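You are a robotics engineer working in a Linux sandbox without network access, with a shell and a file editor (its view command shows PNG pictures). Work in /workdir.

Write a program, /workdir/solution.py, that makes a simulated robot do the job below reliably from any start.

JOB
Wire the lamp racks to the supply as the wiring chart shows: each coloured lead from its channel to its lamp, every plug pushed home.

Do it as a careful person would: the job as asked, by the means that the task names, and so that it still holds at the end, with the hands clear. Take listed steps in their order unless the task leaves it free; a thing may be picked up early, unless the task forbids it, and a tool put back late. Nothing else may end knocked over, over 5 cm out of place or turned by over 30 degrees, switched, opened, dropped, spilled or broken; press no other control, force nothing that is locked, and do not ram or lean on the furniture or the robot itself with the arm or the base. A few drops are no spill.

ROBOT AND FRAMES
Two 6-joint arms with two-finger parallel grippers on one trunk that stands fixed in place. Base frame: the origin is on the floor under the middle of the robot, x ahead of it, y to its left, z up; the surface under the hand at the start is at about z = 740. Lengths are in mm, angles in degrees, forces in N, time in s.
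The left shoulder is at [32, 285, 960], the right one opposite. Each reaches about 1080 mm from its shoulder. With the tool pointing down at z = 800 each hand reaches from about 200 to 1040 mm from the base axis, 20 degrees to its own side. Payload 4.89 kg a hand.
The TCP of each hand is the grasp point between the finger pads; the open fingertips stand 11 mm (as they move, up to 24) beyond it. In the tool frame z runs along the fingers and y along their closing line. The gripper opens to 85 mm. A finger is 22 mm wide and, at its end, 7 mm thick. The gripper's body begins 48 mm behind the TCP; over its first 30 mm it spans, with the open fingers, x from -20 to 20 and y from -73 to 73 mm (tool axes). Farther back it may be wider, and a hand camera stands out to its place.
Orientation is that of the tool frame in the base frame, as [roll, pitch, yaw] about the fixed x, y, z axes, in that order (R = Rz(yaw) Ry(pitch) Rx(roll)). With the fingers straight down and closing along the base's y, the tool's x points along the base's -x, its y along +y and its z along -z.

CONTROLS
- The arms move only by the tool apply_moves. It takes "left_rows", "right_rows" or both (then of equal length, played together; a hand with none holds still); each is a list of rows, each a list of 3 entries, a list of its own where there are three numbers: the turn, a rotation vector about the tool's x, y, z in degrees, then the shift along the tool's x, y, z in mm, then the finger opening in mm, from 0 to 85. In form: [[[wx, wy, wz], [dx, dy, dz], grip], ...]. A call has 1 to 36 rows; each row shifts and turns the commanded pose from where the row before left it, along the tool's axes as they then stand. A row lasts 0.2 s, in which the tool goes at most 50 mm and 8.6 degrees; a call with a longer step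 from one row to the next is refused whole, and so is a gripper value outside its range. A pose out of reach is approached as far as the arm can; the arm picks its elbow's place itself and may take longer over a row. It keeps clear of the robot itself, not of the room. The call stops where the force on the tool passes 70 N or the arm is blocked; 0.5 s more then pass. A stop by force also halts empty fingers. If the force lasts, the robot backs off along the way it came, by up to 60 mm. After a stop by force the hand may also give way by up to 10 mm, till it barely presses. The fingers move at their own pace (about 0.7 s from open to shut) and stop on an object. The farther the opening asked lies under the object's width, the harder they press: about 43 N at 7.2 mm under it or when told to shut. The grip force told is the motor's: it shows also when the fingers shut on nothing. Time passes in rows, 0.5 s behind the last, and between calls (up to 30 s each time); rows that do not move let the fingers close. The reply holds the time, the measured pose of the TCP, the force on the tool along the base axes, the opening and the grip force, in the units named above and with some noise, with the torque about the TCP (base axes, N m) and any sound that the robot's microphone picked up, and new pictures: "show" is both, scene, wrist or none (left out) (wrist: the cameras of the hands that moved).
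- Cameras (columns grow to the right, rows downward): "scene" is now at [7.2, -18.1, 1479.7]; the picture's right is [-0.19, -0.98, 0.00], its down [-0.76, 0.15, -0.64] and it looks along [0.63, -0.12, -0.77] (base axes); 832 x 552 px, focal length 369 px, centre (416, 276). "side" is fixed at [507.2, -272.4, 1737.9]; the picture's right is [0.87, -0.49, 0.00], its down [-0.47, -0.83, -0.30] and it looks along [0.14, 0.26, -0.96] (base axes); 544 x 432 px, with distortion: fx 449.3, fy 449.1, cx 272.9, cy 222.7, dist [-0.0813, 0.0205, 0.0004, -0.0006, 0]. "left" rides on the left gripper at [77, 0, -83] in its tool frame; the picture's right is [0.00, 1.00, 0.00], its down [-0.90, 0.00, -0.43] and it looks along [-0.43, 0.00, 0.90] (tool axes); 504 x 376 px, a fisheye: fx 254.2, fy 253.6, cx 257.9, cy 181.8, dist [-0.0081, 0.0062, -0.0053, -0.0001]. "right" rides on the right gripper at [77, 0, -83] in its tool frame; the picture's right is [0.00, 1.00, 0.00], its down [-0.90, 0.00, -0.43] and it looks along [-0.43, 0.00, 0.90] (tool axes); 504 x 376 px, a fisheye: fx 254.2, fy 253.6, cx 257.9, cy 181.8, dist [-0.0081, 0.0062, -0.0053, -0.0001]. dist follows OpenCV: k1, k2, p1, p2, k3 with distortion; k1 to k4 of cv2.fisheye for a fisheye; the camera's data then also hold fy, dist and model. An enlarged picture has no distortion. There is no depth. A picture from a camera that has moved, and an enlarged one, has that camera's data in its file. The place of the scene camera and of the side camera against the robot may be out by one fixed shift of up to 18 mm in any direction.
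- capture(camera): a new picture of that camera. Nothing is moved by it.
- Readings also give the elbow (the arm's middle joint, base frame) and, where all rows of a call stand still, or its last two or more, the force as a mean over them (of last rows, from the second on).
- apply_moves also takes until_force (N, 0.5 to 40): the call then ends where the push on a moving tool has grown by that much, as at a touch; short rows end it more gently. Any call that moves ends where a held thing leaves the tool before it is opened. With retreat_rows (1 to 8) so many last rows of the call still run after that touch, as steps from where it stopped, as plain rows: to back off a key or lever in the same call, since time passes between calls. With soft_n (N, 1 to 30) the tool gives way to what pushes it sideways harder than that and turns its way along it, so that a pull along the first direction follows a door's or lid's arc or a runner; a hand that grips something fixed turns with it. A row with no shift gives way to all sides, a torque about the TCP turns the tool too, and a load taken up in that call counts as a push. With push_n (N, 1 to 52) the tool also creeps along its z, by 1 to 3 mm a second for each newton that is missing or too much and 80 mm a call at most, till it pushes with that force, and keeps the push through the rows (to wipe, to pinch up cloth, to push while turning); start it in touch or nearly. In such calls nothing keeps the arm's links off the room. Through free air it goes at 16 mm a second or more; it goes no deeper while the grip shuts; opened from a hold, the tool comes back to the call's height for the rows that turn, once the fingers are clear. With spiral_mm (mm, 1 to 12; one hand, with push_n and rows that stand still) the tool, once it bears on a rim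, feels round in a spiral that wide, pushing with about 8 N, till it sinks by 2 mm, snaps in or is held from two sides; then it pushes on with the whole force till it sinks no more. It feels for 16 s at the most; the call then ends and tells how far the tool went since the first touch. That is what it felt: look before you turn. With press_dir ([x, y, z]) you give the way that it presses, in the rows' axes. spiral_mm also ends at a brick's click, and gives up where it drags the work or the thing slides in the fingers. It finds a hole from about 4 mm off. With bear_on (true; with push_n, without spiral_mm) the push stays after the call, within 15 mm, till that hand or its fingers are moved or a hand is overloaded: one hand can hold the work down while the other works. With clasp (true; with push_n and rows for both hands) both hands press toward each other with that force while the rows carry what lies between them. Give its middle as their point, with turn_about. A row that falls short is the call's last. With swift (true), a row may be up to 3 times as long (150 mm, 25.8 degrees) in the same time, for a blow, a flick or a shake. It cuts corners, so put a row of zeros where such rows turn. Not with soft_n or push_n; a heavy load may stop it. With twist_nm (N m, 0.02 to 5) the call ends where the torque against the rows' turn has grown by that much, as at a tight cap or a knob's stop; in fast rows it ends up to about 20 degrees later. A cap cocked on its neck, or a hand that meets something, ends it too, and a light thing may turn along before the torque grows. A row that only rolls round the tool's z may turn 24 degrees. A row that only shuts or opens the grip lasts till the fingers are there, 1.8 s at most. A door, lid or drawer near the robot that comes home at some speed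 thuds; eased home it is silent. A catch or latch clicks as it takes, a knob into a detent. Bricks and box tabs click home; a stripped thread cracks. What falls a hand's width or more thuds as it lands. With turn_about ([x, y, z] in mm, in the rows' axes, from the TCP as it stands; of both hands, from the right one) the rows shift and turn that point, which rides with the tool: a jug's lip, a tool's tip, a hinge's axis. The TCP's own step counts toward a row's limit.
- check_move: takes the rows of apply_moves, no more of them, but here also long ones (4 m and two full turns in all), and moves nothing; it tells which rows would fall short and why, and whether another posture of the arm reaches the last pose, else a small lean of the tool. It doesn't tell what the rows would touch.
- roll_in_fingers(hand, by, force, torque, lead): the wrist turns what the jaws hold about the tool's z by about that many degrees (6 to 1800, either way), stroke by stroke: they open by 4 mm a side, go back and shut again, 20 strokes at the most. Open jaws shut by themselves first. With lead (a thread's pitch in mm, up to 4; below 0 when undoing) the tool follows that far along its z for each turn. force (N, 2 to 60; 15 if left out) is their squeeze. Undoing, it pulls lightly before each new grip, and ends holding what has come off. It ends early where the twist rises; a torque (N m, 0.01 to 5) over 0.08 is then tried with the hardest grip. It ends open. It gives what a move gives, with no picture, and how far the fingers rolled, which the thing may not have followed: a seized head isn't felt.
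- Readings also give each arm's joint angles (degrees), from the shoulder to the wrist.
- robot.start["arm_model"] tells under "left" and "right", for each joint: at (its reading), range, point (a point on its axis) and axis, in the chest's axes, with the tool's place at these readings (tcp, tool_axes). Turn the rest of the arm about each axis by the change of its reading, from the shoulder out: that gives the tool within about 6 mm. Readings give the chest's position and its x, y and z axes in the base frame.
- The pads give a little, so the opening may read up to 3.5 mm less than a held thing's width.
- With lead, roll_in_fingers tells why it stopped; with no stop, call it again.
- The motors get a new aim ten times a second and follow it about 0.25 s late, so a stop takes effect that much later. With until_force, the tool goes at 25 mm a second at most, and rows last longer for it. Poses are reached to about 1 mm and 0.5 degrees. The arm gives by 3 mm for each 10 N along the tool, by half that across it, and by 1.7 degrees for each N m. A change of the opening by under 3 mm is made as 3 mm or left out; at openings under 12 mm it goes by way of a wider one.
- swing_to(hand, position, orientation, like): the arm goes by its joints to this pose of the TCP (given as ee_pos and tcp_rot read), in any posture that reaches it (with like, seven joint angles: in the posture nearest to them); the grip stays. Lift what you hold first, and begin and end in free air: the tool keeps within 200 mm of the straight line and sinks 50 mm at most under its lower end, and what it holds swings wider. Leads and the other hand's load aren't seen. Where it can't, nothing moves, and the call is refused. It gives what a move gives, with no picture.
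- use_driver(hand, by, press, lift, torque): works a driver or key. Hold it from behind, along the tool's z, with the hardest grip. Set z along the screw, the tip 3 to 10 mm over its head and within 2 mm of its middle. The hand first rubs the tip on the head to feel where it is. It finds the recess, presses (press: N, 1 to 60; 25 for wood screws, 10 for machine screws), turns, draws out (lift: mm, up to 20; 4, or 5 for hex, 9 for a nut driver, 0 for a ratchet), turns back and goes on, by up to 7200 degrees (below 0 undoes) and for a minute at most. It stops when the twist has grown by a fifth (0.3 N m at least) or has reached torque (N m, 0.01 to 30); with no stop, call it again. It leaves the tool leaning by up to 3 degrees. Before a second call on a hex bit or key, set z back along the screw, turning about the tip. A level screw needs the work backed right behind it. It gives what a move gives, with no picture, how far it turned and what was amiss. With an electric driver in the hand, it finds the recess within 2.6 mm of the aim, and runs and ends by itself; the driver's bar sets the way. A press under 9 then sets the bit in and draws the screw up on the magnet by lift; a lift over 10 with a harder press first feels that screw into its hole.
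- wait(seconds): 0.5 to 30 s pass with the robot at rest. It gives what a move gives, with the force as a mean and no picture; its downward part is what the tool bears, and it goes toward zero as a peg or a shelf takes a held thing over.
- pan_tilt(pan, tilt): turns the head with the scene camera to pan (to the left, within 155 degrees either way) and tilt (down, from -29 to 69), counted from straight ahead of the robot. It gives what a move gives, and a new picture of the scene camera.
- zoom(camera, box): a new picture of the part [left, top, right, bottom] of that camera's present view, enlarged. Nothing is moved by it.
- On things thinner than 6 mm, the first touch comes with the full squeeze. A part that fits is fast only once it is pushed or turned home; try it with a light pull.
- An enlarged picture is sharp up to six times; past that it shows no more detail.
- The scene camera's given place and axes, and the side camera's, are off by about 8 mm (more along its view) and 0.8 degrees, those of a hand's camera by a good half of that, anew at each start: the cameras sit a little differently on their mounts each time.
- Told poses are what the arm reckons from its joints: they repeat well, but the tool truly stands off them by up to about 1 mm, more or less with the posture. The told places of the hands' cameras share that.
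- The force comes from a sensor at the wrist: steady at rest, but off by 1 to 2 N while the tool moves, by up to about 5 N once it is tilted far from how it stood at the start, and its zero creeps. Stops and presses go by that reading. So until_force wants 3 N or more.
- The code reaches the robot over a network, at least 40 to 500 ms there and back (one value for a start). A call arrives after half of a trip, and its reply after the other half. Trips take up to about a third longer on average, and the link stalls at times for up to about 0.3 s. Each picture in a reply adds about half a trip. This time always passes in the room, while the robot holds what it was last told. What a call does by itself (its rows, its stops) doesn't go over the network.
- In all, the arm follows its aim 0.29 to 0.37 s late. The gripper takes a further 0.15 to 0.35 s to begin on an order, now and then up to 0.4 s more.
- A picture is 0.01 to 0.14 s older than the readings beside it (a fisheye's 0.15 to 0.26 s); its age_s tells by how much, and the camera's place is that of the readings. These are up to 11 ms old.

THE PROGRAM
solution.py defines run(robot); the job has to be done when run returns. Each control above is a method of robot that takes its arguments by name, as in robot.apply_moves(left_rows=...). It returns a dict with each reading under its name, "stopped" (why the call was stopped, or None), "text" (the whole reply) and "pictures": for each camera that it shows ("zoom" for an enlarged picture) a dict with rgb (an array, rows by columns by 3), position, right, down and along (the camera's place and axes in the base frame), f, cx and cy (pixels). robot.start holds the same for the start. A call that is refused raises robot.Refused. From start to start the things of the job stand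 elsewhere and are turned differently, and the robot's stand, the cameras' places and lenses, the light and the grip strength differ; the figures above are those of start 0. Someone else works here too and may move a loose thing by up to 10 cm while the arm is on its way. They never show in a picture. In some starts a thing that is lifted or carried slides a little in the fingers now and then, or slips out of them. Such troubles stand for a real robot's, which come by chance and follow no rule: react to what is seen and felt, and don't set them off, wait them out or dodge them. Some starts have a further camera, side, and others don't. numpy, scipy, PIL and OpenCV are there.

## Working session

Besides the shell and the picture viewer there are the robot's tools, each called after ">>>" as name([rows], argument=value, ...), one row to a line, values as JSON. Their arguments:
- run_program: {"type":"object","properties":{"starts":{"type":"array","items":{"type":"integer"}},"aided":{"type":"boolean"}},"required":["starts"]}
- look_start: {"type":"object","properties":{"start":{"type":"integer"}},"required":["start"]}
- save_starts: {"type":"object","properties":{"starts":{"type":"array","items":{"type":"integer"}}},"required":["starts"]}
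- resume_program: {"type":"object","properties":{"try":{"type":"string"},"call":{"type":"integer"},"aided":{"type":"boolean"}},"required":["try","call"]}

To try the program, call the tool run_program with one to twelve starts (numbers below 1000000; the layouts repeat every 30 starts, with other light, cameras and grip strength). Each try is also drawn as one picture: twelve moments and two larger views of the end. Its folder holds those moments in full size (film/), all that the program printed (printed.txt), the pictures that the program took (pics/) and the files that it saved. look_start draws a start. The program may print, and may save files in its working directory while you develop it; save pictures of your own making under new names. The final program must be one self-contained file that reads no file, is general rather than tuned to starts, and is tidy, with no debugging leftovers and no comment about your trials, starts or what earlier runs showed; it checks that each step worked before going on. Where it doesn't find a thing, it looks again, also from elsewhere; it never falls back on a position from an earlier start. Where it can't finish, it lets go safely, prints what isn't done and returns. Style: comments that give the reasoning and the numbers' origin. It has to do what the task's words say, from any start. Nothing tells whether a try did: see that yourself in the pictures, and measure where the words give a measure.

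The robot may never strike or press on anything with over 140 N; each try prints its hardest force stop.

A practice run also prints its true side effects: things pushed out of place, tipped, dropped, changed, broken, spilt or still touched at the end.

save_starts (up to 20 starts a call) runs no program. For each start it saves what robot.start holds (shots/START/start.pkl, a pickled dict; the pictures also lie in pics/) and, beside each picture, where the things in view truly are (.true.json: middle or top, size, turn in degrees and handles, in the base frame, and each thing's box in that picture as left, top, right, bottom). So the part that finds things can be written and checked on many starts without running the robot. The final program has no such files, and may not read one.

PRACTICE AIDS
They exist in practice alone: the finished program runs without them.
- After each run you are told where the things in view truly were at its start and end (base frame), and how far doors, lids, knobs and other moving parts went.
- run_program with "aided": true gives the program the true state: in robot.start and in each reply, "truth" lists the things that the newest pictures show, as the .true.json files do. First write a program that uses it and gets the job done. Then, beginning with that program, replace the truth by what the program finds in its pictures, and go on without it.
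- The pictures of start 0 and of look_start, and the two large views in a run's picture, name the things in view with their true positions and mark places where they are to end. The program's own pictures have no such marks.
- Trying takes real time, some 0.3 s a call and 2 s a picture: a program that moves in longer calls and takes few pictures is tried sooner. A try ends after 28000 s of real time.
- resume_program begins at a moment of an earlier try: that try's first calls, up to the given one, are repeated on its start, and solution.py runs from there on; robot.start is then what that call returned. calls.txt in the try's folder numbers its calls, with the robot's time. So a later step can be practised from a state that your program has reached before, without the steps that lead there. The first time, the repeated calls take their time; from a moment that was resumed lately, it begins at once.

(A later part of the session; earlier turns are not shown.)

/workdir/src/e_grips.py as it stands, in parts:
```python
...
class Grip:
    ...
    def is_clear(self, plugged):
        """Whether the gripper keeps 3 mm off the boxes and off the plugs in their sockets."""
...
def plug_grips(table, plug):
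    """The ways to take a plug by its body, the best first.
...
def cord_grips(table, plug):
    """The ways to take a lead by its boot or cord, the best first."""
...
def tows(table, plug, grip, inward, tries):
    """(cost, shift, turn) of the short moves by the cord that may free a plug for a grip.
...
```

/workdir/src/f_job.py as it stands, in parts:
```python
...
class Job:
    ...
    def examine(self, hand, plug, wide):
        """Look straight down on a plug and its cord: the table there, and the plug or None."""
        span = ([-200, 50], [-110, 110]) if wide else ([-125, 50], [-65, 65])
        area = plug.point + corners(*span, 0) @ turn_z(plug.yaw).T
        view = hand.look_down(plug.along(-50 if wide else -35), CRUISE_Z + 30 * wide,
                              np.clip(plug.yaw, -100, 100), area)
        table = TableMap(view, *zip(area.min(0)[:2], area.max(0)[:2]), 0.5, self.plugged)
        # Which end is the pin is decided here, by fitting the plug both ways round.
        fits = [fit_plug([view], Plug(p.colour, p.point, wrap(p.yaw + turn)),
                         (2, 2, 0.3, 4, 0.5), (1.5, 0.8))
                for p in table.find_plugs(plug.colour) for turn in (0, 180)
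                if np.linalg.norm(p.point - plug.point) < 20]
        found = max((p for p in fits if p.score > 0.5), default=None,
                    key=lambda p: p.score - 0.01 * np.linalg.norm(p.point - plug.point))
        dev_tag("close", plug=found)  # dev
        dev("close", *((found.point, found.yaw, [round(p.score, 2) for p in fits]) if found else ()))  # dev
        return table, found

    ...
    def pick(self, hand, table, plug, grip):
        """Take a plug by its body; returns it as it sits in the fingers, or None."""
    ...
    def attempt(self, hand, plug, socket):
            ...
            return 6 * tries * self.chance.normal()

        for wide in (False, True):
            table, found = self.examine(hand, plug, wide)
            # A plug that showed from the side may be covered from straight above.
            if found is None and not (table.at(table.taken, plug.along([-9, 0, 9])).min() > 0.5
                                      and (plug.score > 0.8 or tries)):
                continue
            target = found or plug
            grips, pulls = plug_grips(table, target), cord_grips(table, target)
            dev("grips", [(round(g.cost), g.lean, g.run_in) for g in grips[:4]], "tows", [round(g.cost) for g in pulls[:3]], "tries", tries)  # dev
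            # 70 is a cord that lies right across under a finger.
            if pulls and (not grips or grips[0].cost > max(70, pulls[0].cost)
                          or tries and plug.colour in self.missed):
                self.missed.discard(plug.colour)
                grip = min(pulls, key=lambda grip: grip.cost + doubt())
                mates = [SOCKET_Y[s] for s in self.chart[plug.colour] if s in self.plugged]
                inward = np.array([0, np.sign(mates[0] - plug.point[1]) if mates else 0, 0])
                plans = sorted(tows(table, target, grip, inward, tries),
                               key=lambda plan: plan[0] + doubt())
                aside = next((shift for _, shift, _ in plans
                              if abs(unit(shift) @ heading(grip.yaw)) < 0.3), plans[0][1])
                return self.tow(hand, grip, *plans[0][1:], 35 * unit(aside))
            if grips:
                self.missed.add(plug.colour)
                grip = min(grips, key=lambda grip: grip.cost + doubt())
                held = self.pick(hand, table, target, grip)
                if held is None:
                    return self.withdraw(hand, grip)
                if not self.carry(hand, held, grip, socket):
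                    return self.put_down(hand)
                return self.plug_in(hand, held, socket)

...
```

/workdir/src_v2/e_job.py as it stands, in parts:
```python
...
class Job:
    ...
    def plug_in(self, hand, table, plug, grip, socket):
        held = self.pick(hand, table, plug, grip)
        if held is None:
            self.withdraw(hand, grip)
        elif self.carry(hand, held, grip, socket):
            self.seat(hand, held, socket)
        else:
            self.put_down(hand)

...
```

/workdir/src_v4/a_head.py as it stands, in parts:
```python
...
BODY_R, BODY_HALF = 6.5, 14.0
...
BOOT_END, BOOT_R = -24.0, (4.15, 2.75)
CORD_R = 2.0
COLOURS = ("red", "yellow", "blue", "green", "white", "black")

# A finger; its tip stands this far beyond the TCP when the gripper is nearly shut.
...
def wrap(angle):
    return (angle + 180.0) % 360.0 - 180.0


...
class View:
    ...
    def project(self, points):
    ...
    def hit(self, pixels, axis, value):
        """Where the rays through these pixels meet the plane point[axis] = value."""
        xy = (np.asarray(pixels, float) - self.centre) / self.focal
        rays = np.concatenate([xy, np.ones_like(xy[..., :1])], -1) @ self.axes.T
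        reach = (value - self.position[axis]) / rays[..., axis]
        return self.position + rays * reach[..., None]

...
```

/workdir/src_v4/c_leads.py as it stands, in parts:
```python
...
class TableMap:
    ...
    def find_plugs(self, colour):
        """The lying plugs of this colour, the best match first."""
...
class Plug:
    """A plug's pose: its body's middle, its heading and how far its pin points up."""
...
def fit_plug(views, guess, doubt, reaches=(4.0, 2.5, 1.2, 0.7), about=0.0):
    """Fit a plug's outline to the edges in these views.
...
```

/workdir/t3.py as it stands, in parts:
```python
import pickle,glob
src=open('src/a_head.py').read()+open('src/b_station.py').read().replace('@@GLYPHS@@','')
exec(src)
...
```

```bash
cd /workdir && cat src/c_leads.py
```

```text
# ------------------------------------------------------------ leads and plugs

def lead_shares(tint, step):
    """How much of each pixel is each lead (0 to 1), from its colour against the table's.

    Against the table, red is about (1.4, 0.4, 0.4), yellow (1.6, 1.3, 0.4), blue
    (0.4, 0.7, 1.4), green (0.4, 0.95, 0.5), white 1.45 and black 0.4 all through.
    The hue, which a shadow leaves alone, tells the first four apart.
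    """
    r, g, b = np.moveaxis(tint, -1, 0)
    u, v = r - (g + b) / 2, (g - b) * 0.866
    hue = np.degrees(np.arctan2(v, u))
    chroma = np.hypot(u, v) / (np.maximum(np.maximum(r, g), b) + 0.15)
    shares = {}
    for colour, middle, half, full in (("red", 0, 27, 0.5), ("yellow", 50, 25, 0.5),
                                       ("blue", -140, 40, 0.42), ("green", 130, 40, 0.32)):
        shares[colour] = (np.clip((chroma - 0.1) / (full - 0.1), 0, 1)
                          * (np.abs(wrap(hue - middle)) < half))
    grey = np.clip((0.22 - chroma) / 0.1, 0, 1)
    light = (r + g + b) / 3
    shares["white"] = np.clip((light - 1.08) / 0.2, 0, 1) * grey
    # A black plug's sheen reaches 0.7 and is as light as a shadow beside a plug;
    # only the sheen has dark on both sides.
    dark = np.float32(np.clip((0.63 - light) / 0.12, 0, 1) * grey)
    disc = cv2.getStructuringElement(cv2.MORPH_ELLIPSE, (int(10 / step) | 1,) * 2)
    shares["black"] = (cv2.morphologyEx(dark, cv2.MORPH_CLOSE, disc)
                       * np.clip((0.82 - light) / 0.1, 0, 1) * grey)
    return {colour: np.float32(share) for colour, share in shares.items()}


class TableMap:
    """A bench-frame view laid out on the level of a lying plug's axis."""

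    def __init__(self, view, x_range, y_range, step, plugged):
        self.view, self.step, self.plugged = view, step, plugged
        self.origin = np.array([x_range[0], y_range[0]], float)
        self.points = grid_of(np.arange(*x_range, step), np.arange(*y_range, step),
                              [BODY_R])[:, :, 0]
        pixels = view.project(self.points)
        x, y = self.points[..., 0], self.points[..., 1]
        self.seen = view.holds(pixels) & ((x < -3) | (np.abs(y) > BOX_END + 40))
        # A plug in its socket hides the table behind it and is no lying plug.
        x, y, _ = np.moveaxis(view.hit(pixels, 2, SOCKET_Z), -1, 0)
        hidden = np.zeros_like(self.seen)
        for socket in plugged:
            hidden |= (x > BOOT_END - BODY_HALF) & (np.abs(y - SOCKET_Y[socket]) < BODY_R + 2)
        hidden &= self.seen
        self.seen &= ~hidden
        self.inside = np.pad(np.ones(np.subtract(self.seen.shape, 2), np.float32), 1)
        self.rgb = sample(view.rgb, pixels).astype(np.float32)
        self.shares = lead_shares(self.rgb / self.table_colour(), step)
        for share in self.shares.values():
            share *= self.seen
        self.taken = np.clip(sum(self.shares.values()) + hidden, 0, 1)

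    def table_colour(self):
        """The bare table's colour at each cell: a median over 60 mm, which leads don't fill."""
        on_table = self.seen & (self.points[..., 0] > 30 - TABLE_DEPTH)
        usual = np.median(self.rgb[on_table if on_table.any() else slice(None)].reshape(-1, 3), 0)
        light = (self.rgb / np.maximum(usual, 1)).mean(2)
        light[~self.seen] = 1.0
        shape = light.shape[::-1]
        coarse = cv2.resize(light, None, fx=self.step / 3, fy=self.step / 3,
                            interpolation=cv2.INTER_AREA)
        coarse = cv2.medianBlur(np.uint8(np.clip(coarse * 128, 80, 160)), 21)
        return np.maximum(usual, 1) * cv2.resize(np.float32(coarse), shape)[..., None] / 128

    def at(self, layer, points):
        cells = (np.asarray(points)[..., :2] - self.origin) / self.step
        return sample(np.asarray(layer, np.float32), cells[..., ::-1])

    def in_the_way(self, plug, point, yaw, opening):
        """The areas (square mm) of other things under and between fingers that come down here."""
        half = opening / 2
        local = corners(np.arange(-FINGER_HALF - 1, FINGER_HALF + 1.1),
                        np.arange(-half - FINGER_THICK - 1, half + FINGER_THICK + 1.1), 0)
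        points = point + local @ turn_z(yaw).T
        other = sum(self.at(self.shares[colour], points)
                    # A plug's pin and sheen pass for white, its shade for black.
                    * (~plug.covers(points) if colour in ("white", "black") else 1)
                    for colour in COLOURS if colour != plug.colour)
        own = self.at(self.shares[plug.colour], points)
        under = np.abs(local[:, 1]) > half - 1
        return float(np.sum((other + own)[under] > 0.6)), float(np.sum(other[~under] > 0.6))

    def all_but(self, plug):
        """What lies on the table beside this plug and the near part of its cord."""
        others = self.taken * ~plug.covers(self.points)
        for point, _ in self.trace_cord(plug):
            row, column = (point[:2] - self.origin) / self.step
            cv2.circle(others, (int(column), int(row)), int(5 / self.step), 0, -1)
        return others

    def find_plugs(self, colour):
        """The lying plugs of this colour, the best match first."""
        own = self.shares[colour]
        covered = own + 0.6 * np.clip(self.taken - own, 0, 1)
        size = int(9 / self.step) | 1
        solid = cv2.blur(own, (size, size))
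        plugs = []
        for _ in range(12):
            cell = np.unravel_index(np.argmax(solid), solid.shape)
            if solid[cell] < 0.55:
                break
            point = self.points[cell]
            solid[np.linalg.norm(self.points - point, axis=-1) < 10] = 0
            plug = self.match_plug(colour, own, covered, point, 0.0, (9, 3.0), (180, 12))
            plug = self.match_plug(colour, own, covered, plug.point, plug.yaw, (3, 0.75), (10, 2))
            if plug.score > 0.6:
                plugs.append(plug)
        distinct = []
        for plug in sorted(plugs, key=lambda p: -p.score):
            if all(np.linalg.norm(plug.point - other.point) > 12.5
                   and not other.covers(plug.point) for other in distinct):
                distinct.append(plug)
        return distinct

    def match_plug(self, colour, own, covered, point, yaw, shifts, turns):
        """Search around a guess for the outline: body and tail filled, bare round about."""
        spread = np.arange(-shifts[0], shifts[0] + 0.01, shifts[1])
        places = point + corners(spread, spread, 0)
        yaws = yaw + np.arange(-turns[0], turns[0] + 0.01, turns[1])

        def mean_of(layer, x, y):
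            outline = np.array([corners(x, y, 0) @ turn_z(a).T for a in yaws])
            return self.at(layer, places[:, None, None] + outline).mean(-1)

        score = (0.3 * mean_of(own, np.linspace(-12, 12, 7), [-5, 0, 5])
                 + 0.45 * mean_of(covered, np.linspace(-12.5, 12.5, 7), [-5.2, 5.2])
                 + 0.25 * mean_of(covered, [-17, -20, -23, -27, -31, -35], 0)
                 - 0.5 * mean_of(own, np.linspace(-12, 12, 5), [-9, 9])
                 - 0.2 * mean_of(own, [18, 21, 28], [-4.5, 0, 4.5])
                 - 0.2 * mean_of(own, [-18, -22], [-6, 6]))
        i, j = np.unravel_index(np.argmax(score), score.shape)
        return Plug(colour, places[i], wrap(yaws[j]), 0.0, float(score[i, j]))

    def trace_cord(self, plug, length=170):
        """Points 5 mm apart along the plug's cord, each with its heading toward the plug."""
        own = self.shares[plug.colour]
        covered = own + 0.4 * np.clip(self.taken - own, 0, 1)
        point, yaw, path = plug.along(BOOT_END), plug.yaw, []
        bends = np.arange(-16, 17, 2.0)
        while 5 * len(path) < length:
            ways = np.array([heading(yaw + bend) for bend in bends])
            probes = point - np.array([4, 8, 12, 16])[:, None, None] * ways
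            fit = self.at(covered, probes).mean(0) - 0.004 * np.abs(bends)
            if fit.max() < 0.35 or self.at(self.inside, point[None])[0] < 0.5:
                break
            yaw += bends[np.argmax(fit)]
            point = point - 5 * heading(yaw)
            path.append((point, yaw))
        return path


class Plug:
    """A plug's pose: its body's middle, its heading and how far its pin points up."""

    def __init__(self, colour, point, yaw, pitch=0.0, score=0.0):
        self.colour, self.point = colour, np.array(point, float)
        self.yaw, self.pitch, self.score = float(yaw), float(pitch), score

    @property
    def axis(self):
        pitch = np.radians(self.pitch)
        return heading(self.yaw) * np.cos(pitch) + UP * np.sin(pitch)

    def along(self, distance):
        return self.point + np.multiply.outer(distance, self.axis)

    def slid(self, distance):
        return Plug(self.colour, self.along(distance), self.yaw, self.pitch)

    def covers(self, points):
        local = np.abs((points - self.point) @ turn_z(self.yaw))
        return (local[..., 0] < PIN_TIP + 2) & (local[..., 1] < BODY_R + 1.5)

    def outline(self, eye):
        """Points on the edge of body and boot as seen from `eye`, and the ways outward."""
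        axis, sight = self.axis, eye - self.point
        side = unit(np.cross(axis, sight))
        near = np.cross(side, axis)
        points, outward = [], []
        for sign in (-1, 1):
            for s in np.linspace(-12, 12, 9):
                points.append(self.along(s) + sign * BODY_R * side + 0.4 * near)
            for share in np.linspace(0.45, 0.9, 4):
                s = -BODY_HALF + share * (BOOT_END + BODY_HALF)
                points.append(self.along(s) + sign * np.interp(share, (0, 1), BOOT_R) * side)
            outward += [sign * side] * 13
        # Of each end's rim, one half stands against the background. The rims
        # are rounded by about half a millimetre.
        for end, angles in ((1, (-55, -40, -25, -10, 10, 25, 40, 55)), (-1, (-68, -58, 58, 68))):
            half = near if end * ((eye - self.along(end * BODY_HALF)) @ axis) < 0 else -near
            for angle in np.radians(angles):
                spoke = np.cos(angle) * half + np.sin(angle) * side
                points.append(self.along(end * (BODY_HALF - 0.2)) + (BODY_R - 0.2) * spoke)
                outward.append(end * axis + np.sin(angle) * side * 0.5)
        return np.array(points), np.array(outward)


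# The mix of red, green and blue that is high on each lead and low on whatever
# is grey behind it. It is linear, so that a blurred edge stays in its place.
CONTRAST = {"red": (1, -0.5, -0.5), "yellow": (0.5, 0.5, -1), "blue": (-1, 0, 1),
            "green": (-0.7, 1.2, -0.5), "white": (0.3, 0.3, 0.3), "black": (-0.6, -0.6, -0.6)}


def fit_plug(views, guess, doubt, reaches=(4.0, 2.5, 1.2, 0.7), about=0.0):
    """Fit a plug's outline to the edges in these views.

    `doubt` is how far the point `about` along its axis (x, y, z), its yaw and its pitch
    may be off the guess. The result's score is the share of the outline that met an edge.
    """
    layers = [cv2.GaussianBlur(view.rgb.astype(np.float32) @ np.float32(CONTRAST[guess.colour]),
                               (0, 0), 1.0) for view in views]
    pose = start = np.r_[guess.along(about), guess.yaw, guess.pitch]

    def plug_at(p):
        return Plug(guess.colour, p[:3], p[3], p[4]).slid(-about)

    for reach in reaches:
        edges = []
        for view, layer in zip(views, layers):
            points, outward = plug_at(pose).outline(view.position)
            pixels = view.project(points)
            normals = unit(view.project(points + 0.1 * outward) - pixels)
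            scale = view.focal[0] / ((pose[:3] - view.position) @ view.axes[:, 2])
            offsets = np.arange(-reach, reach + 0.01, 0.05)
            lines = pixels[:, None] + normals[:, None] * offsets[:, None] * scale
            half = normals[:, None] * max(1.2, 0.15 * scale)
            drop = sample(layer, lines - half) - sample(layer, lines + half)
            best = np.argmax(drop * (1 - 0.5 * (offsets / reach) ** 2), axis=1)
            strength = drop[np.arange(len(best)), best]
            # Under 4 grey levels a step is only the camera's grain.
            weight = np.clip((strength - 4) / 8, 0, 1) * view.holds(pixels, 3)
            edges.append((view, lines[np.arange(len(best)), best], normals / scale, weight))

        def misses(p):
            return [((view.project(plug_at(p).outline(view.position)[0]) - found) * normals).sum(1)
                    for view, found, normals, _ in edges]

        weights = np.concatenate([edge[3] for edge in edges])
        trust = weights
        for _ in range(4):
            miss = np.concatenate(misses(pose))
            slopes = np.array([np.concatenate(misses(pose + 0.05 * e)) - miss
                               for e in np.eye(5)]).T / 0.05
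            # An edge counts as good to 0.3 mm; those far off the rest belong to other things.
            system = np.vstack([slopes * trust[:, None] / 0.3, np.diag(1 / np.array(doubt))])
            wanted = np.r_[-miss * trust / 0.3, (start - pose) / doubt]
            change = np.linalg.lstsq(system, wanted, rcond=None)[0]
            pose, miss = pose + change, miss + slopes @ change
            trust = weights / np.sqrt(1 + (miss / (0.2 * reach)) ** 4)
    plug = plug_at(pose)
    plug.score = float(np.mean((np.abs(miss) < 0.4) & (weights > 0.3)))
    return plug


def best_fit(view, guesses, doubt, about=0.0):
    """The fit from the first guess, unless that from a later one is clearly better."""
    best = None
    for guess in guesses:
        plug = fit_plug([view], guess, doubt, (2.5, 1.2, 0.7), about)
        if best is None or plug.score > best.score + 0.08:
            best = plug
    return best


def find_plug(view, guess, doubt):
    """Fit a plug that may have slid by up to 12 mm along its axis."""
    return best_fit(view, [guess.slid(by) for by in (0, -4, 4, -8, 8, -12, 12)], doubt)


def find_socketed(view, colour, socket):
    """Fit a plug whose pin is in this socket. Part way in, it droops and skews."""
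    poses = [(1.5, 0, 0), (4, 0, 0)] + [(6, yaw, pitch) for pitch in (3, 14) for yaw in (0, -9, 9)]
    guesses = [Plug(colour, socket_point(socket), yaw, pitch).slid(-BODY_HALF - out)
               for out, yaw, pitch in poses]
    return best_fit(view, guesses, (3, 0.7, 0.7, 4, 4), BODY_HALF + 4)


def gap_of(view, plug):
    """How far a socketed plug stands off the front.

    It is read at the shoulder, which shows against the table. At the other end,
    white merges with the ring, and black with the shade in the gap.
    """
    layer = view.rgb.astype(np.float32) @ np.float32(CONTRAST[plug.colour])
    side = unit(np.cross(UP, plug.axis))
    rim = np.array([y * side - np.sqrt(BODY_R ** 2 - y ** 2) * UP for y in (-5.7, -5.2, 5.2, 5.7)])
    slides = np.arange(-3, 3.01, 0.05)
    # The shoulder is rounded, so that its edge shows 0.6 mm ahead of its end.
    inner, outer = (sample(layer, view.project(plug.along(slides + edge)[:, None] + rim))
                    for edge in 0.6 - BODY_HALF + np.array([0.7, -0.7]))
    drop = (inner - outer).mean(1)
    return -plug.along(BODY_HALF + slides[np.argmax(drop)] * (drop.max() > 20))[0]


class Held:
    """A plug between the fingers: its middle in the tool frame, and the lean that levels it."""

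    def __init__(self, plug, position, axes, centred=True):
        self.colour = plug.colour
        self.point = (plug.point - position) @ axes
        if centred:
            self.point[1] = 0.0
        self.lean = yaw_and_lean(axes)[1] - plug.pitch

    def seen_at(self, position, axes):
        yaw, lean = yaw_and_lean(axes)
        return Plug(self.colour, position + axes @ self.point, yaw, lean - self.lean)

    def pose_for(self, tip):
        """The tool's pose that puts the pin's tip here, square to the front.

        With under 8 degrees of lean the knuckles would reach the front before the plug is home.
        """
        axes = tool_axes(0, np.clip(self.lean, 8, 35))
        return tip - self.seen_at(np.zeros(3), axes).along(PIN_TIP), axes
```

```bash
cd /workdir && cat src/d_hand.py src/e_grips.py src/z_dev.py build.py p5.py t17.py
```

```text
# ------------------------------------------------------------------ the hands

CRUISE_Z = 140.0           # TCP height at which the fingertips clear the boxes
FREE_Z = 240.0             # and at which no plugged-in cord (390 long) can reach them
TOW_FORCE = 7.0            # a free lead pulls with under 2 N; a plug comes out at over 10
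ARM_REACH = 890.0          # from the shoulder's axis, fingers down; the elbow is straight at 905
STILL = [[0.0, 0.0, 0.0], [0.0, 0.0, 0.0]]


def tip_drop(lean):
    """How far the fingertips' lowest corner lies under the TCP."""
    lean = np.radians(lean)
    return FINGER_TIP * np.cos(lean) + FINGER_HALF * abs(np.sin(lean))


def gripper_points(opening):
    """Points on the gripper's edges in the tool frame, from its pictures and data."""
    half = opening / 2
    levels = ((FINGER_TIP, 11, half + FINGER_THICK), (12, 11, half + 14), (0, 11, half + 14),
              (-12, 19.5, half + 15), (-22, 19.5, half + 32), (-35, 20, half + 44),
              (-48, 20, 73), (-65, 25, 73), (-80, 40, 73))
    camera = corners([55, 100], [-25, 0, 25], [-60, -100])
    return np.vstack([camera] + [corners([-x, 0, x], np.linspace(-y, y, 13), z)
                                 for z, x, y in levels])


class Hand:
    """One arm with its camera. Poses are in the bench frame as this arm reckons it."""

    def __init__(self, robot, name):
        self.robot, self.name = robot, name
        self.side = 1 if name == "left" else -1
        self.origin, self.frame = np.zeros(3), np.eye(3)
        self.reply = robot.start
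        self.aim = self.told()                 # the commanded pose, in the base frame
        self.heard_pop = False                 # a plug has come out of its socket
        self.order = 85.0                      # the commanded opening
        self.mount = self.camera = View(robot.start["pictures"][name]).seen_from(*self.aim)
        self.shoulder = np.array(robot.start["arm_model"][name]["point"][0], float)

    def told(self):
        turn = Rotation.from_euler("xyz", self.reply[self.name + "_tcp_rot"], degrees=True)
        return np.array(self.reply[self.name + "_ee_pos"], float), turn.as_matrix()

    def in_bench(self, position, axes):
        return (position - self.origin) @ self.frame, self.frame.T @ axes

    def pose(self):
        return self.in_bench(*self.told())

    def force(self):
        return np.array(self.reply[self.name + "_force"]) @ self.frame

    def opening(self):
        return self.reply[self.name + "_opening"]

    def squeeze(self):
        return self.reply[self.name + "_gripper_force"]

    def holds_plug(self):
        return abs(self.opening() - 2 * BODY_R) < 1.5

    def heard(self, sound):
        return any("heard" in line and sound in line for line in self.reply["text"].splitlines())

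    def from_shoulder(self, point):
        return (point - (self.shoulder - self.origin) @ self.frame) * [1, 1, 0]

    def overreach(self, point):
        return np.linalg.norm(self.from_shoulder(point)) - ARM_REACH

    def rows_to(self, position, axes, step):
        """Even rows from the commanded pose to this one (base frame)."""
        start, start_axes = self.aim
        turn = Rotation.from_matrix(start_axes.T @ axes).as_rotvec(degrees=True)
        count = int(np.clip(np.ceil(np.linalg.norm(position - start) / step), 1, 33))
        count = max(count, int(np.ceil(np.linalg.norm(turn) / 8)))
        rows = []
        for i in range(count):
            now = start_axes @ Rotation.from_rotvec(turn * i / count, degrees=True).as_matrix()
            rows.append([(turn / count).tolist(), ((position - start) @ now / count).tolist(),
                         self.order])
        return rows

    def move(self, position=None, axes=None, opening=None, step=45.0, rest=0, **options):
        """Go straight to a pose and rest there for some rows; False if it was stopped."""
        aim = self.in_bench(*self.aim)
        position = self.origin + self.frame @ (aim[0] if position is None else position)
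        axes = self.frame @ (aim[1] if axes is None else axes)
        if opening is not None:
            self.order = float(opening)
        rows = self.rows_to(position, axes, step) + [STILL + [self.order]] * rest
        self.reply = self.robot.apply_moves(**{self.name + "_rows": rows}, **options)
        self.heard_pop |= self.heard("pop")
        # A stop, a load or the end of the arm's reach leaves the aim where the tool is.
        told = self.told()
        askew = Rotation.from_matrix(told[1].T @ axes).magnitude() > np.radians(1)
        astray = np.linalg.norm(told[0] - position) > 2 or askew
        self.aim = told if self.reply["stopped"] or astray else (position, axes)
        dev_move(self, position, astray, options)  # dev
        return not self.reply["stopped"]

    def shift(self, by, **options):
        return self.move(self.in_bench(*self.aim)[0] + by, **options)

    def feel(self, position, axes=None, **options):
        """Move among the cords: slowly, and only till one of them holds the hand back."""
        return self.move(position, axes, step=5, until_force=TOW_FORCE, **options)

    def set_opening(self, opening):
        self.move(opening=opening, rest=2)
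        return self.opening()

    def touch_down(self, position, axes):
        """Go down till the fingers touch; returns how far over `position` that was."""
        if self.move(position + 7 * UP, axes, step=5, until_force=5):
            self.move(position - 4 * UP, axes, step=0.8, until_force=3)
        return self.pose()[0][2] - position[2]

    def rise(self):
        """Up and out of the cords.

        A cord that lies round the fingers clings to their rubber and draws tight. So the
        way leads toward the fronts, where it is slack, and gives in to every pull. A cord
        between the fingers can hook over a pad's top, and drops off as they open wide.
        """
        # If nothing else helps, it is better to draw a plug out slowly than by a later, fast move.
        for force in [5] * 9 + [10, 15, 20, 30, 40]:
            if self.move([-70, self.pose()[0][1], FREE_Z], step=5, until_force=force):
                return
            position = self.pose()[0]
            goal = position + 15 * unit(self.force() * [1, 1, 0] + 0.5 * AHEAD)
            goal[0] = min(goal[0], max(position[0], -60))
            has_room = position[2] > BOX_TOP + 15
            self.feel(goal - 25 * UP * has_room)
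            if has_room:
                self.set_opening(85 if self.order < 85 else PLUG_OPENING)

    def look_down(self, over, height, yaw, points):
        """Bring the camera over a point and look at these. So tilted, it sees past the fingers."""
        axes = tool_axes(yaw, -8)
        position = np.r_[(over - axes @ self.camera.position)[:2], height]
        # The tilt costs 35 mm of reach. What is out of reach is seen a little from the side.
        position -= max(self.overreach(position) + 35, 0) * unit(self.from_shoulder(position))
        self.move(position, axes, 85, rest=2)
        return self.look(points)

    def park(self):
        """Out to the side, where it is clear of the other arm and of the head camera's view."""
        place = np.array([430.0, 520.0 * self.side, 1020.0])
        if np.linalg.norm(self.told()[0] - place) > 20:
            self.move(*self.in_bench(place, tool_axes(0, 0)), step=50, rest=1)

    def look(self, points):
        """An enlarged view of these points. The hand must have rested: pictures lag."""
        position, axes = self.pose()
        eye = position + axes @ self.camera.position, axes @ self.camera.axes
        box = View(self.camera.picture, *eye).box(points)
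        view = View(self.robot.zoom(camera=self.name, box=box)["pictures"]["zoom"], *eye)
        dev_view(self, view)  # dev
        return view

    def calibrate(self):
        """Fit the bench frame and the camera's true mount to rings seen from several sides."""
        self.camera, sightings = self.mount, []
        # Tilts and turns part the mount's error from the bench's. The later poses
        # are only used if the first four did not show enough.
        poses = [(-70, 150, 140, 0, 20), (-70, 190, 125, -35, 15), (-70, 70, 125, 35, 15),
                 (-110, 170, 260, 0, -10), (-90, 60, 170, 0, 10), (-90, 240, 170, 0, 10),
                 (-80, 120, 150, -20, 15), (-80, 180, 150, 20, 15)]
        for number, (x, y, z, yaw, lean) in enumerate(poses, 1):
            self.move([x, y * self.side, z], tool_axes(yaw * self.side, lean), 85, rest=2)
            view = self.look(corners([-25, 25], y * self.side + np.array([-0.9, 0.9]) * z,
                                     SOCKET_Z))
            pixels = find_rings(view)
            # The head camera may be out by more than a socket's pitch. So the first
            # sighting must span the gap between two boxes, which tells the sockets apart.
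            rings = name_rings(view.hit(pixels, 2, SOCKET_Z), 1.5, 18 if sightings else 70)
            anchored = sightings or len(rings) > 2 and len({n.isdigit() for n in rings}) == 2
            if rings and anchored:
                sightings.append((self.told(), view, {n: pixels[i] for n, i in rings.items()}))
                miss = self.adjust(sightings)
                # Rightly named rings fit to 0.15 mm, misnamed ones to no better than 1.
                if number >= 4 and len(sightings) >= 3 and miss < 0.35:
                    return True
        return False

    def adjust(self, sightings):
        """Bundle adjustment; returns the rings' root mean square miss in mm."""
        mount = self.mount
        yaw = np.degrees(np.arctan2(self.frame[1, 0], self.frame[0, 0]))

        def camera(p):
            return View(mount.picture, mount.position + p[:3],
                        Rotation.from_rotvec(p[3:6], degrees=True).as_matrix() @ mount.axes)

        def misses(p):
            eye, all_misses = camera(p), []
            for (position, axes), view, rings in sightings:
                seen = View(view.picture, position + axes @ eye.position, axes @ eye.axes)
                points = p[6:9] + np.array([socket_point(n) for n in rings]) @ turn_z(p[9]).T
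                scale = ((points - seen.position) @ seen.axes[:, 2]) / seen.focal[0]
                all_misses.append((seen.project(points) - list(rings.values())) * scale[:, None])
            return np.concatenate(all_misses).ravel()

        def weighted(p):
            # Rings are good to 0.3 mm; the mount's doubts are those given with the robot.
            return np.r_[misses(p) / 0.3, p[:3] / [3, 3, 5], p[3:6] / 0.5, (p[8] - TABLE_Z) / 0.5]

        p = least_squares(weighted, np.r_[np.zeros(6), self.origin, yaw], loss="soft_l1").x
        self.camera, self.origin, self.frame = camera(p), p[6:9], turn_z(p[9])
        dev("adjust", self.name, [len(s[2]) for s in sightings], p, np.sqrt(np.mean(misses(p) ** 2)))  # dev
        return float(np.sqrt(np.mean(misses(p) ** 2)))


# ------------------------------------------------------------ planning a grip

PLUG_OPENING, CORD_OPENING, SOCKET_OPENING = 20.0, 15.0, 24.0
WRIST_TURN = 125.0         # the last joint has 175 either way, and the shoulder uses up to 45

# Holds on a plug's body: (lean, the pads' middle behind the body's middle, cost). 12 degrees
# of lean keep the knuckles off the front when the plug is home. More lean, or a hold farther
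# back, gets the fingers behind the plugs in the sockets, but leaves less body between the pads.
HOLDS = ((12, 4, 0), (22, 4, 10), (12, 10, 12), (22, 9, 25), (12, 15, 30))


class Grip:
    """A way to take hold: the fingers come down `run_in` ahead of `point`, then slide to it."""

    def __init__(self, point, yaw, lean, opening, run_in=0.0):
        self.point, self.yaw, self.lean = point, yaw, lean
        self.opening, self.run_in = opening, run_in
        self.axes = tool_axes(yaw, lean)
        depth = (tip_drop(lean) - point[2]) / np.cos(np.radians(lean))
        self.position = point - depth * self.axes[:, 2]      # the fingertips touch the table
        self.slide = run_in * heading(yaw)
        self.cost = 0.0                        # in square mm of things under the fingers
        self.bycatch = 0.0                     # the area of other leads between the jaws

    def is_clear(self, plugged):
        """Whether the gripper keeps 3 mm off the boxes and off the plugs in their sockets."""
        body = self.position + gripper_points(self.opening) @ self.axes.T
        for points, lowest in ((body + self.slide, 0), (body, SOCKET_Z - BODY_R - 2)):
            x, y, z = points.T
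            if np.any((x > -3) & (np.abs(y) < BOX_END + 3) & (z < BOX_TOP)):
                return False
            level = (x > BOOT_END - BODY_HALF - 3) & (z > lowest) & (z < SOCKET_Z + BODY_R + 2)
            if any(np.any(level & (np.abs(y - SOCKET_Y[s]) < BODY_R + 3)) for s in plugged):
                return False
        return abs(self.yaw) < WRIST_TURN


def plug_grips(table, plug):
    """The ways to take a plug by its body, the best first.

    Where things lie close beside it, the fingers come down farther along and plough them aside.
    """
    grips = []
    for lean, behind, cost in HOLDS:
        point = plug.along(-behind)
        crowding = sum(table.in_the_way(plug, point, plug.yaw, PLUG_OPENING))
        for run_in in (0, -15, -25, -35, -45, 15, 25, 35):
            grip = Grip(point, plug.yaw, lean, PLUG_OPENING, run_in)
            if grip.is_clear(table.plugged):
                landing = sum(table.in_the_way(plug, point + grip.slide, plug.yaw, PLUG_OPENING))
                grip.cost = cost + landing + 0.1 * crowding + 0.4 * abs(run_in)
                grips.append(grip)
    return sorted(grips, key=lambda grip: grip.cost)


def cord_grips(table, plug):
    """The ways to take a lead by its boot or cord, the best first."""
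    grips = []
    spots = [(plug.along(BOOT_END), plug.yaw)] + table.trace_cord(plug)[1::2]
    for number, (point, yaw) in enumerate(spots):
        yaw = (yaw + 90) % 180 - 90
        # Near the fronts the wide gripper only fits if it is turned and leans toward them.
        for skew, lean, room in product((0, np.clip(-yaw, -30, 30)), (0, 22), (0, 12)):
            opening = CORD_OPENING + room + 2 * FINGER_HALF * abs(np.tan(np.radians(skew)))
            grip = Grip(np.r_[point[:2], CORD_R], yaw + skew, lean, opening)
            if grip.is_clear(table.plugged) and point[0] > 30 - TABLE_DEPTH:
                under, grip.bycatch = table.in_the_way(plug, point, grip.yaw, opening)
                grip.cost = under + 0.3 * (grip.bycatch + abs(skew) + lean + room) + 4 * number
                grips.append(grip)
    return sorted(grips, key=lambda grip: grip.cost)


def tows(table, plug, grip, inward, tries):
    """(cost, shift, turn) of the short moves by the cord that may free a plug for a grip.

    `inward` points to the lead's other end if that is plugged in, and is zero if not.
    """
    # A plug that is still here after some tries springs back all the way from a short move.
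    stretch = 1 + 0.3 * min(tries, 4)
    others = table.all_but(plug)
    turn = -np.sign(plug.yaw) * 45 * (abs(plug.yaw) > 70)
    fingers = corners(np.arange(-14, 15, 2), np.arange(-19, 20, 2), 0)
    plans = [(1000, -40 * AHEAD, 0)]
    for way, length in product(range(0, 360, 20), (30, 50, 70)):
        shift = length * heading(way)
        end = Grip(grip.point + stretch * shift, grip.yaw + turn, grip.lean, CORD_OPENING)
        if not end.is_clear(table.plugged) or end.point[0] < 50 - TABLE_DEPTH:
            continue
        # The cord's spring takes back about a third of the way.
        point = grip.point + 0.65 * shift + turn_z(turn) @ (plug.point - grip.point)
        swept = np.linspace(grip.point, end.point, 8)[:, None] + 0.6 * fingers
        cost = (300 * table.at(others, point + fingers @ turn_z(plug.yaw + turn).T).mean()
                + 150 * table.at(others, swept).mean() + 0.3 * length
                # A cord pulls its plug better than it pushes it, and resists a tighter bend.
                + 0.3 * shift @ plug.axis + max(shift @ inward, 0)
                # A plugged-in cord that is caught as well only gives sideways.
                + (grip.bycatch > 25) * abs(shift @ heading(grip.yaw))
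                # 85 mm from the fronts the gripper fits in any direction.
                + 2 * max(point[0] + 85, 0) + 2 * max(abs(point[1]) - BOX_END, 0))
        plans.append((cost, stretch * shift, turn))
    return plans


import pickle
np.set_printoptions(precision=1, suppress=True, linewidth=200)
DEV = {"calls": 0, "views": [], "time": 0.0, "tag": "", "truth": None}
LOG = open('log.txt', 'w')
def dev(*a):
    print(f"[{DEV['calls']}|{DEV['time']:.0f}s]", *[round(float(x), 2) if isinstance(x, (float, np.floating)) else x for x in a], file=LOG, flush=True)
def dev_move(hand, position, astray, options):
    r = hand.reply
    extra = [l for l in r["text"].split("\n") if not l.startswith(("left", "right", "time", "chest", "head pan", "stops so far"))]
    if astray and np.linalg.norm(hand.told()[0] - position) > 4 and not r["stopped"] or extra or r["stopped"] and options.get("until_force", 0) not in (3,) and options.get("until_force", 0) < 10:
        dev("   move", hand.name[0], hand.pose()[0], "aim", (position - hand.origin) @ hand.frame, "F", hand.force(), "op", hand.opening(), "ASTRAY" if astray else "", options, (r["stopped"] or "").replace("the force on the tool","F").replace("stopped in row","st")[:60], [e[:150] for e in extra if not e.startswith("stopped")])
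def dev_view(hand, view):
    DEV["views"].append(dict(call=DEV["calls"], hand=hand.name, position=view.position, axes=view.axes, pose=hand.pose(), opening=hand.opening(), origin=hand.origin, frame=hand.frame, cam=(hand.camera.position, hand.camera.axes), truth=DEV["truth"], meta={k: v for k, v in view.picture.items() if k != "rgb"}))
def dev_tag(tag, **k):
    DEV["views"][-1].update(tag=tag, **{a: (vars(b) if isinstance(b, Plug) else b) for a, b in k.items()})
class DevRobot:
    def __init__(s, robot):
        s.r = robot; s.start = robot.start; s.Refused = robot.Refused
    def __getattr__(s, n):
        f = getattr(s.r, n)
        def g(**k):
            DEV["calls"] += 1
            r = f(**k)
            DEV["time"] = r.get("time", DEV["time"]); DEV["truth"] = r.get("truth", DEV["truth"])
            return r
        return g
def dev_state(job):
    DEV.setdefault("states", {})[DEV["calls"]] = pickle.loads(pickle.dumps(dict(job={k: v for k, v in vars(job).items() if k not in ("robot", "hands")}, hands={h.name: dict(aim=h.aim, order=h.order) for h in job.hands})))
_run = run
def run(robot):
    robot = DevRobot(robot)
    try:
        if not RESUME:
            return _run(robot)
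        DEV["calls"] = RESUME["call"]
        robot.start = dict(robot.start, arm_model=RESUME['arm_model'], pictures={h: dict(m, rgb=np.zeros((376, 504, 3), np.uint8)) for h, m in RESUME["meta"].items()})
        job = Job(robot)
        job.chart = dict(red=("1", "A"), yellow=("2", "C"), blue=("3", "B"), green=("4", "D"), white=("5", "F"), black=("6", "E"))
        for h in job.hands:
            d = RESUME["hands"].get(h.name)
            if d:
                h.origin, h.frame, h.camera = d["origin"], d["frame"], View(h.camera.picture, *d["cam"])
            h.order = 85.0 if h.opening() > 80 else 0.0 if robot.start[h.name + "_gripper_force"] > 10 else h.opening()
        if RESUME["state"]:
            vars(job).update(RESUME["state"]["job"])
        if RESUME["mode"] == "probe":
            probe(job, *job.hands)
        else:
            job.wire(); print(job.shortfalls())
    finally:
        pickle.dump(DEV["views"], open("views.pkl", "wb"))
        pickle.dump(DEV.get("states", {}), open("states.pkl", "wb"))
import sys,glob,pickle,base64,os
mode=sys.argv[1] if len(sys.argv)>1 else 'dev'
s=''.join(open(f).read() for f in sorted(glob.glob('src/[a-y]_*.py')))
if mode=='final': s=''.join(l for l in s.splitlines(True) if not l.rstrip().endswith('# dev')).rstrip()+'\n'
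else:
    if mode in('probe','resume'):
        run=sorted(glob.glob('runs/'+sys.argv[2]+'*'))[-1]; call=int(sys.argv[3])
        V=pickle.load(open(run+'/views.pkl','rb'))
        st=None
        if os.path.exists(run+'/states.pkl'):
            S=pickle.load(open(run+'/states.pkl','rb')); k=max([c for c in S if c<=call],default=None); st=S.get(k); print('state of call',k,'of',sorted(S))
        S0=pickle.load(open('shots/0/start.pkl','rb'))
        hands={d['hand']:dict(origin=d['origin'],frame=d['frame'],cam=d['cam']) for d in V}
        meta={h:dict(S0['pictures'][h],rgb=None) for h in('left','right')}
        s+='\nimport pickle,base64\nRESUME=pickle.loads(base64.b64decode(%r))\n'%base64.b64encode(pickle.dumps(dict(arm_model=S0['arm_model'],hands=hands,meta=meta,state=st,call=call,mode=mode)))
        if mode=='probe': s+=open(sys.argv[4]).read()+'\n'
    else: s+='\nRESUME=None\n'
    s+='\n'+open('src/z_dev.py').read()
compile(s,'solution.py','exec')
open('solution.py','w').write(s); print(len(s.splitlines()),'lines')
def probe(job, left, right):
    rng = np.random.default_rng(int(job.hands[0].origin[0] * 10))
    feel = Hand.feel
    def slippy(self, position, axes=None, **o):
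        if self.holds_plug() and rng.random() < 0.16:
            here = self.pose()[0]
            feel(self, here + rng.uniform(0.2, 0.9) * (position - here))
            self.set_opening(26); self.set_opening(0)
            dev("DROP left the tool", self.pose()[0], self.opening())
            return False
        return feel(self, position, axes, **o)
    Hand.feel = slippy
    job.wire(); print(job.shortfalls())
import sys; sys.argv=['x']
exec(open('show.py').read().split("if __name__")[0])
np.set_printoptions(precision=1,suppress=True)
V=load('runs/028_start75'); out=[]
for d in V:
    if d.get('tag')=='close' and not d.get('plug'):
        v=d['view']; c=v.hit(v.centre,2,BODY_R)
        t=TableMap(v,(c[0]-90,c[0]+90),(c[1]-90,c[1]+90),0.5,{})
        ps=t.find_plugs('blue'); print(d['call'],d['hand'],v.position,[(p.point[:2],round(p.yaw),round(p.score,2)) for p in ps])
        im=draw(d)
        for p in ps:
            for h in (6.5,20,35,50):
                for pitch in (0,20):
                    q=v.hit(v.project(p.point),2,h)
                    f=fit_plug([v],Plug('blue',q,p.yaw,pitch),(4,4,8,6,15),(2.5,1.2,0.7))
                    print('   ',h,pitch,f.point,round(f.yaw),round(f.pitch),round(f.score,2))
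            for u in v.project(p.outline(v.position)[0]): cv2.circle(im,tuple(np.int32(np.round(u))),1,(0,255,255),-1)
        out.append(cv2.resize(im,(400,400)))
        if len(out)==4: break
mont(out,4,'v/a.png')
```

```bash
cd /workdir && rm -rf src_v5 && cp -r src src_v5 && python3 - <<'E'
import re
def sub(f,a,b,n=1):
    s=open(f).read(); assert s.count(a)==n,(f,a,s.count(a)); open(f,'w').write(s.replace(a,b))
c='src/c_leads.py'; e='src/e_grips.py'; f='src/f_job.py'
sub(c,'''    def covers(self, points):
''','''    def apart(self, other):
        return np.linalg.norm((self.point - other.point)[:2])

    def covers(self, points):
''')
sub(c,'''            if all(np.linalg.norm(plug.point - other.point) > 12.5
                   and not other.covers(plug.point) for other in distinct):
''','''            if all(plug.apart(other) > 12.5 and not other.covers(plug.point) for other in distinct):
''')
sub(c,'''def find_socketed(view, colour, socket):
''','''def find_propped(view, matches):
    """The first of these plugs that rests high on a cord, as its size in the picture tells."""
    for plug in matches:
        guess = Plug(plug.colour, view.hit(view.project(plug.point), 2, 25), plug.yaw, 10)
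        fit = fit_plug([view], guess, (4, 4, 8, 6, 15), (2.5, 1.2, 0.7))
        if fit.score > 0.7 and fit.point[2] > PROPPED_Z:
            return Plug(plug.colour, np.r_[plug.point[:2], fit.point[2]], plug.yaw)
    return None


def find_socketed(view, colour, socket):
''')
sub('src/a_head.py','''CORD_R = 2.0
''','''CORD_R = 2.0
PROPPED_Z = 18.0           # a plug that lies across one or two cords stays lower than this
''')
sub(e,'''            if grip.is_clear(table.plugged):
                landing''','''            if grip.is_clear(table.plugged) and plug.point[2] < PROPPED_Z:
                landing''')
sub(e,'''    for number, (point, yaw) in enumerate(spots):
        yaw = (yaw + 90) % 180 - 90
''','''    for number, (point, yaw) in enumerate(spots):
        yaw = (yaw + 90) % 180 - 90
        # Best is the spot nearest to the plug where the cord has come down to the table.
        remote = abs(10 * number - (plug.point[2] - BODY_R))
''')
sub(e,'''abs(skew) + lean + room) + 4 * number''','''abs(skew) + lean + room) + 0.4 * remote''')
sub(f,'''        fits = [fit_plug([view], Plug(p.colour, p.point, wrap(p.yaw + turn)),
                         (2, 2, 0.3, 4, 0.5), (1.5, 0.8))
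                for p in table.find_plugs(plug.colour) for turn in (0, 180)
                if np.linalg.norm(p.point - plug.point) < 20]
        found = max((p for p in fits if p.score > 0.5), default=None,
                    key=lambda p: p.score - 0.01 * np.linalg.norm(p.point - plug.point))
''','''        fits = [fit_plug([view], Plug(p.colour, p.point, wrap(p.yaw + turn)),
                         (2, 2, 0.3, 4, 0.5), (1.5, 0.8))
                for p in matches for turn in (0, 180) if p.apart(plug) < 20]
        found = max((p for p in fits if p.score > 0.5), default=None,
                    key=lambda p: p.score - 0.01 * p.apart(plug))
        # Seen from the side, a plug that is propped up seemed to lie farther off than it does.
        found = found or find_propped(view, [p for p in matches if p.apart(plug) < 45])
''')
sub(f,'''        # Which end is the pin is decided here''','''        matches = table.find_plugs(plug.colour)
        # Which end is the pin is decided here''')
sub(f,'''            target = found or plug
            grips, pulls = plug_grips(table, target), cord_grips(table, target)
''','''            plug = found or plug
            grips, pulls = plug_grips(table, plug), cord_grips(table, plug)
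''')
sub(f,'tows(table, target, grip','tows(table, plug, grip')
sub(f,'self.pick(hand, table, target, grip)','self.pick(hand, table, plug, grip)')
E
grep -n target src/*.py; python3 build.py resume 028_start75 193; W=170 ./lg.sh 028 180 260
```

```text
state of call 193 of [27, 48, 65, 88, 107, 130, 143, 172, 193, 203, 225, 235, 257, 276, 299, 318, 337, 348, 361, 380, 391, 411, 435, 448, 461, 482, 510, 529]
1510 lines
[180|421s] close [-43.2 26.9 6.4] 21.1 [1.0, 0.68]
[180|421s] grips [(0, 12, 0), (6, 12, -15), (10, 12, -25), (10, 22, 0)] tows [4, 7, 8] tries 0
[184|430s] touch 0.46 lean 12 run_in 0 cost 0.0
[186|432s] down [-43.1 27.1 5.6] 21.23 0.2 0.93
[187|434s] grip 12.8 35.9
[191|445s] DROP left the tool [-77.3 74.2 96.3] 0.0
[195|456s] option blue B [-49.2 63.2] 24 0.86 (25, 22, -25) 132
[195|456s] option blue 3 [-30.5 -31.5] 18 0.8 (0, 12, 0) 230
[198|462s] option green 4 [-112.2 -144.2] -28 0.94 (0, 12, 0) 304
[198|462s] option green D [-129.5 -192.5] -28 0.94 (0, 12, 0) 439
[198|462s] option white 5 [-121.2 -42.2] -14 1.0 (20, 12, -25) 845
[198|462s] option white F [-142. -83.5] -4 1.0 (0, 12, 0) 577
[198|462s] option black 6 [-217. -180.8] 10 0.95 (0, 12, 0) 496
[198|462s] option black E [-204.2 -227.8] 14 0.99 (0, 12, 0) 592
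[198|462s] ===== blue B
[201|470s] close
[203|472s] close
[205|474s] option blue B [-49. 62.8] 24 0.86 (25, 22, -25) 280
[205|474s] option blue 3 [-30.5 -32.2] 18 0.81 (0, 12, 0) 230
[208|481s] option green 4 [-111.8 -144. ] -28 0.93 (0, 12, 0) 304
[208|481s] option green D [-128.8 -192.8] -28 0.93 (0, 12, 0) 439
[208|481s] option white 5 [-120.8 -42. ] -16 1.0 (20, 12, -25) 843
[208|481s] option white F [-141.8 -82.8] -4 1.0 (0, 12, 0) 577
[208|481s] option black 6 [-216. -180.2] 10 0.95 (0, 12, 0) 496
[208|481s] option black E [-203.8 -227. ] 14 0.99 (0, 12, 0) 590
[208|481s] ===== blue 3
[211|488s] close [-29.6 -31.6 6.4] 18.43 [1.0, 0.68]
[211|488s] grips [(0, 12, 0), (6, 12, -15), (10, 12, -25), (10, 22, 0)] tows [7, 8, 8] tries 0
[215|498s] touch 0.76 lean 12 run_in 0 cost 0.0
[217|499s] down [-29.4 -31.7 5.7] 18.33 0.56 0.95
[218|502s] grip 12.8 35.7
[223|515s] DROP left the tool [-52.6 22.8 74.2] 0.0
[227|526s] option blue B [-49. 63.] 20 0.86 (26, 22, -25) 292
[227|526s] option blue 3 [-38.5 22.5] 24 0.9 (0, 12, 0) 328
[230|533s] option green 4 [-111.8 -144.5] -28 0.94 (0, 12, 0) 304
[230|533s] option green D [-128. -193.5] -30 0.93 (0, 12, 0) 441
[230|533s] option white 5 [-122.5 -42.2] -14 0.97 (8, 12, 15) 796
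[230|533s] option white F [-142. -83.5] -6 1.0 (0, 12, 0) 578
[230|533s] option black 6 [-217. -180.8] 10 0.95 (0, 12, 0) 496
[230|533s] option black E [-204.5 -228. ] 14 0.98 (0, 12, 0) 592
[230|533s] ===== blue B
[233|540s] close
[235|542s] close
[237|545s] option blue B [-50. 63.] 20 0.86 (25, 22, -25) 438
[237|545s] option blue 3 [-38.5 22.8] 24 0.89 (0, 12, 0) 327
[240|551s] option green 4 [-112.5 -143.8] -28 0.93 (0, 12, 0) 304
[240|551s] option green D [-128.8 -192.8] -28 0.92 (0, 12, 0) 440
[240|551s] option white 5 [-122.8 -42.5] -16 0.97 (7, 12, 15) 794
[240|551s] option white F [-141.5 -83.2] -6 1.0 (0, 12, 0) 579
[240|551s] option black 6 [-216.8 -180.2] 10 0.95 (0, 12, 0) 496
[240|551s] option black E [-203.5 -227. ] 14 0.98 (0, 12, 0) 590
[240|551s] ===== green 4
[242|554s] close [-111. -143.6 6.4] -28.19 [1.0, 0.68]
[242|554s] grips [(0, 12, 0), (6, 12, -15), (6, 12, 15), (10, 12, -25)] tows [0, 4, 4] tries 0
[246|564s] touch 0.66 lean 12 run_in 0 cost 0.0
[248|565s] down [-111. -143.6 6.4] -28.28 -0.16 0.96
[249|567s] grip 12.8 35.8
[253|580s] before [-4.3 0. 20.9] moved [0.1 0.7 0.1] -0.19 -0.85 0.71 hole [0. 0.3 -0.3] 0.94
[255|588s] move r [-22.6 -22.3 67.6] aim [-13.3 -22.4 67.6] F [-1.2 -0.1 -0.9] op 12.8 ASTRAY {24.849999999999998} st 23: asked ['heard: snap']
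[255|588s] pushed 24.85 [12.9 0.2 0. ] [-1.2 -0.1 -0.9] True
[259|600s] option green D [-123.8 -192.8] -54 0.95 (0, 12, 0) -576
[259|600s] option white 5 [-99.2 -34.8] -24 0.86 (65, 12, 0) 537
[259|600s] option white F [-77.8 -61.5] -42 0.94 (0, 12, 0) 78
[259|600s] option black 6 [-216. -180.2] 10 0.97 (0, 12, 0) 204
[259|600s] option black E [-203.8 -227. ] 14 0.99 (0, 12, 0) 298
[259|600s] ===== green D
```

```bash
cd /workdir && ls runs | tail -8; sed -n '1,3p;190,197p' runs/028_start75/calls.txt | cut -c1-160; tail -2 runs/028_start75/calls.txt | cut -c1-160
```

```text
025_start80
025_start82
025_start84
025_start89
026_start82
027_start61
028_start75
029_start73
1 2.4 s apply_moves
2 4.9 s apply_moves
3 6.2 s pan_tilt
190 442.9 s apply_moves
191 445.0 s apply_moves
192 447.1 s apply_moves
193 453.8 s apply_moves
194 455.8 s apply_moves
195 456.1 s zoom
196 459.4 s apply_moves
197 462.0 s apply_moves
554 1335.8 s apply_moves
555 1336.0 s zoom
```

>>> resume_program(try="028_start75", call=193)

```text
start 75: the program ran to its end; ended at 1063 s after 232 calls; force stops 0; side effects: none; picture: runs/030_start75/film.png
truly, at the start (base frame, mm): red lead middle [388.0, 173.0, 746.0]; red plug middle [501.0, 140.0, 747.0], turned -112.0 degrees; red plug middle [470.0, 96.0, 746.0], turned -121.0 degrees; yellow lead middle [420.0, 190.0, 744.0]; yellow plug middle [514.0, 256.0, 746.0], turned -70.0 degrees; yellow plug middle [536.0, 204.0, 746.0], turned -68.0 degrees; blue lead middle [487.0, -110.0, 743.0]; blue plug middle [587.0, -44.0, 746.0], turned -69.0 degrees; blue plug middle [598.0, -102.0, 746.0], turned -68.0 degrees; green lead middle [412.0, -184.0, 744.0]; green plug middle [519.0, -213.0, 746.0], turned -118.0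 degrees; green plug middle [501.0, -262.0, 746.0], turned -119.0 degrees; white lead middle [395.0, -112.0, 745.0]; white plug middle [519.0, -119.0, 747.0], turned -100.0 degrees; white plug middle [489.0, -154.0, 747.0], turned -95.0 degrees; black lead middle [311.0, -299.0, 741.0]
truly, at the end (base frame, mm): red lead middle [530.0, 129.0, 785.0]; red plug middle [616.0, 235.0, 788.0], turned 91.0 degrees; red plug middle [616.0, 40.0, 788.0], turned 89.0 degrees; yellow lead middle [524.0, 88.0, 778.0]; yellow plug middle [616.0, 125.0, 788.0], turned -91.0 degrees; yellow plug middle [616.0, -4.0, 788.0], turned -91.0 degrees; blue lead middle [520.0, 74.0, 778.0]; blue plug middle [616.0, 180.0, 788.0], turned -89.0 degrees; blue plug middle [616.0, -48.0, 788.0], turned -90.0 degrees; green lead middle [518.0, -171.0, 768.0]; green plug middle [616.0, -92.0, 788.0], turned -90.0 degrees; green plug middle [616.0, -265.0, 788.0], turned -90.0 degrees; white lead middle [548.0, -255.0, 777.0]; white plug middle [616.0, -136.0, 788.0], turned -90.0 degrees; white plug middle [616.0, -375.0, 788.0], turned -90.0 degrees; black lead middle [522.0, -275.0, 766.0]
[]
```

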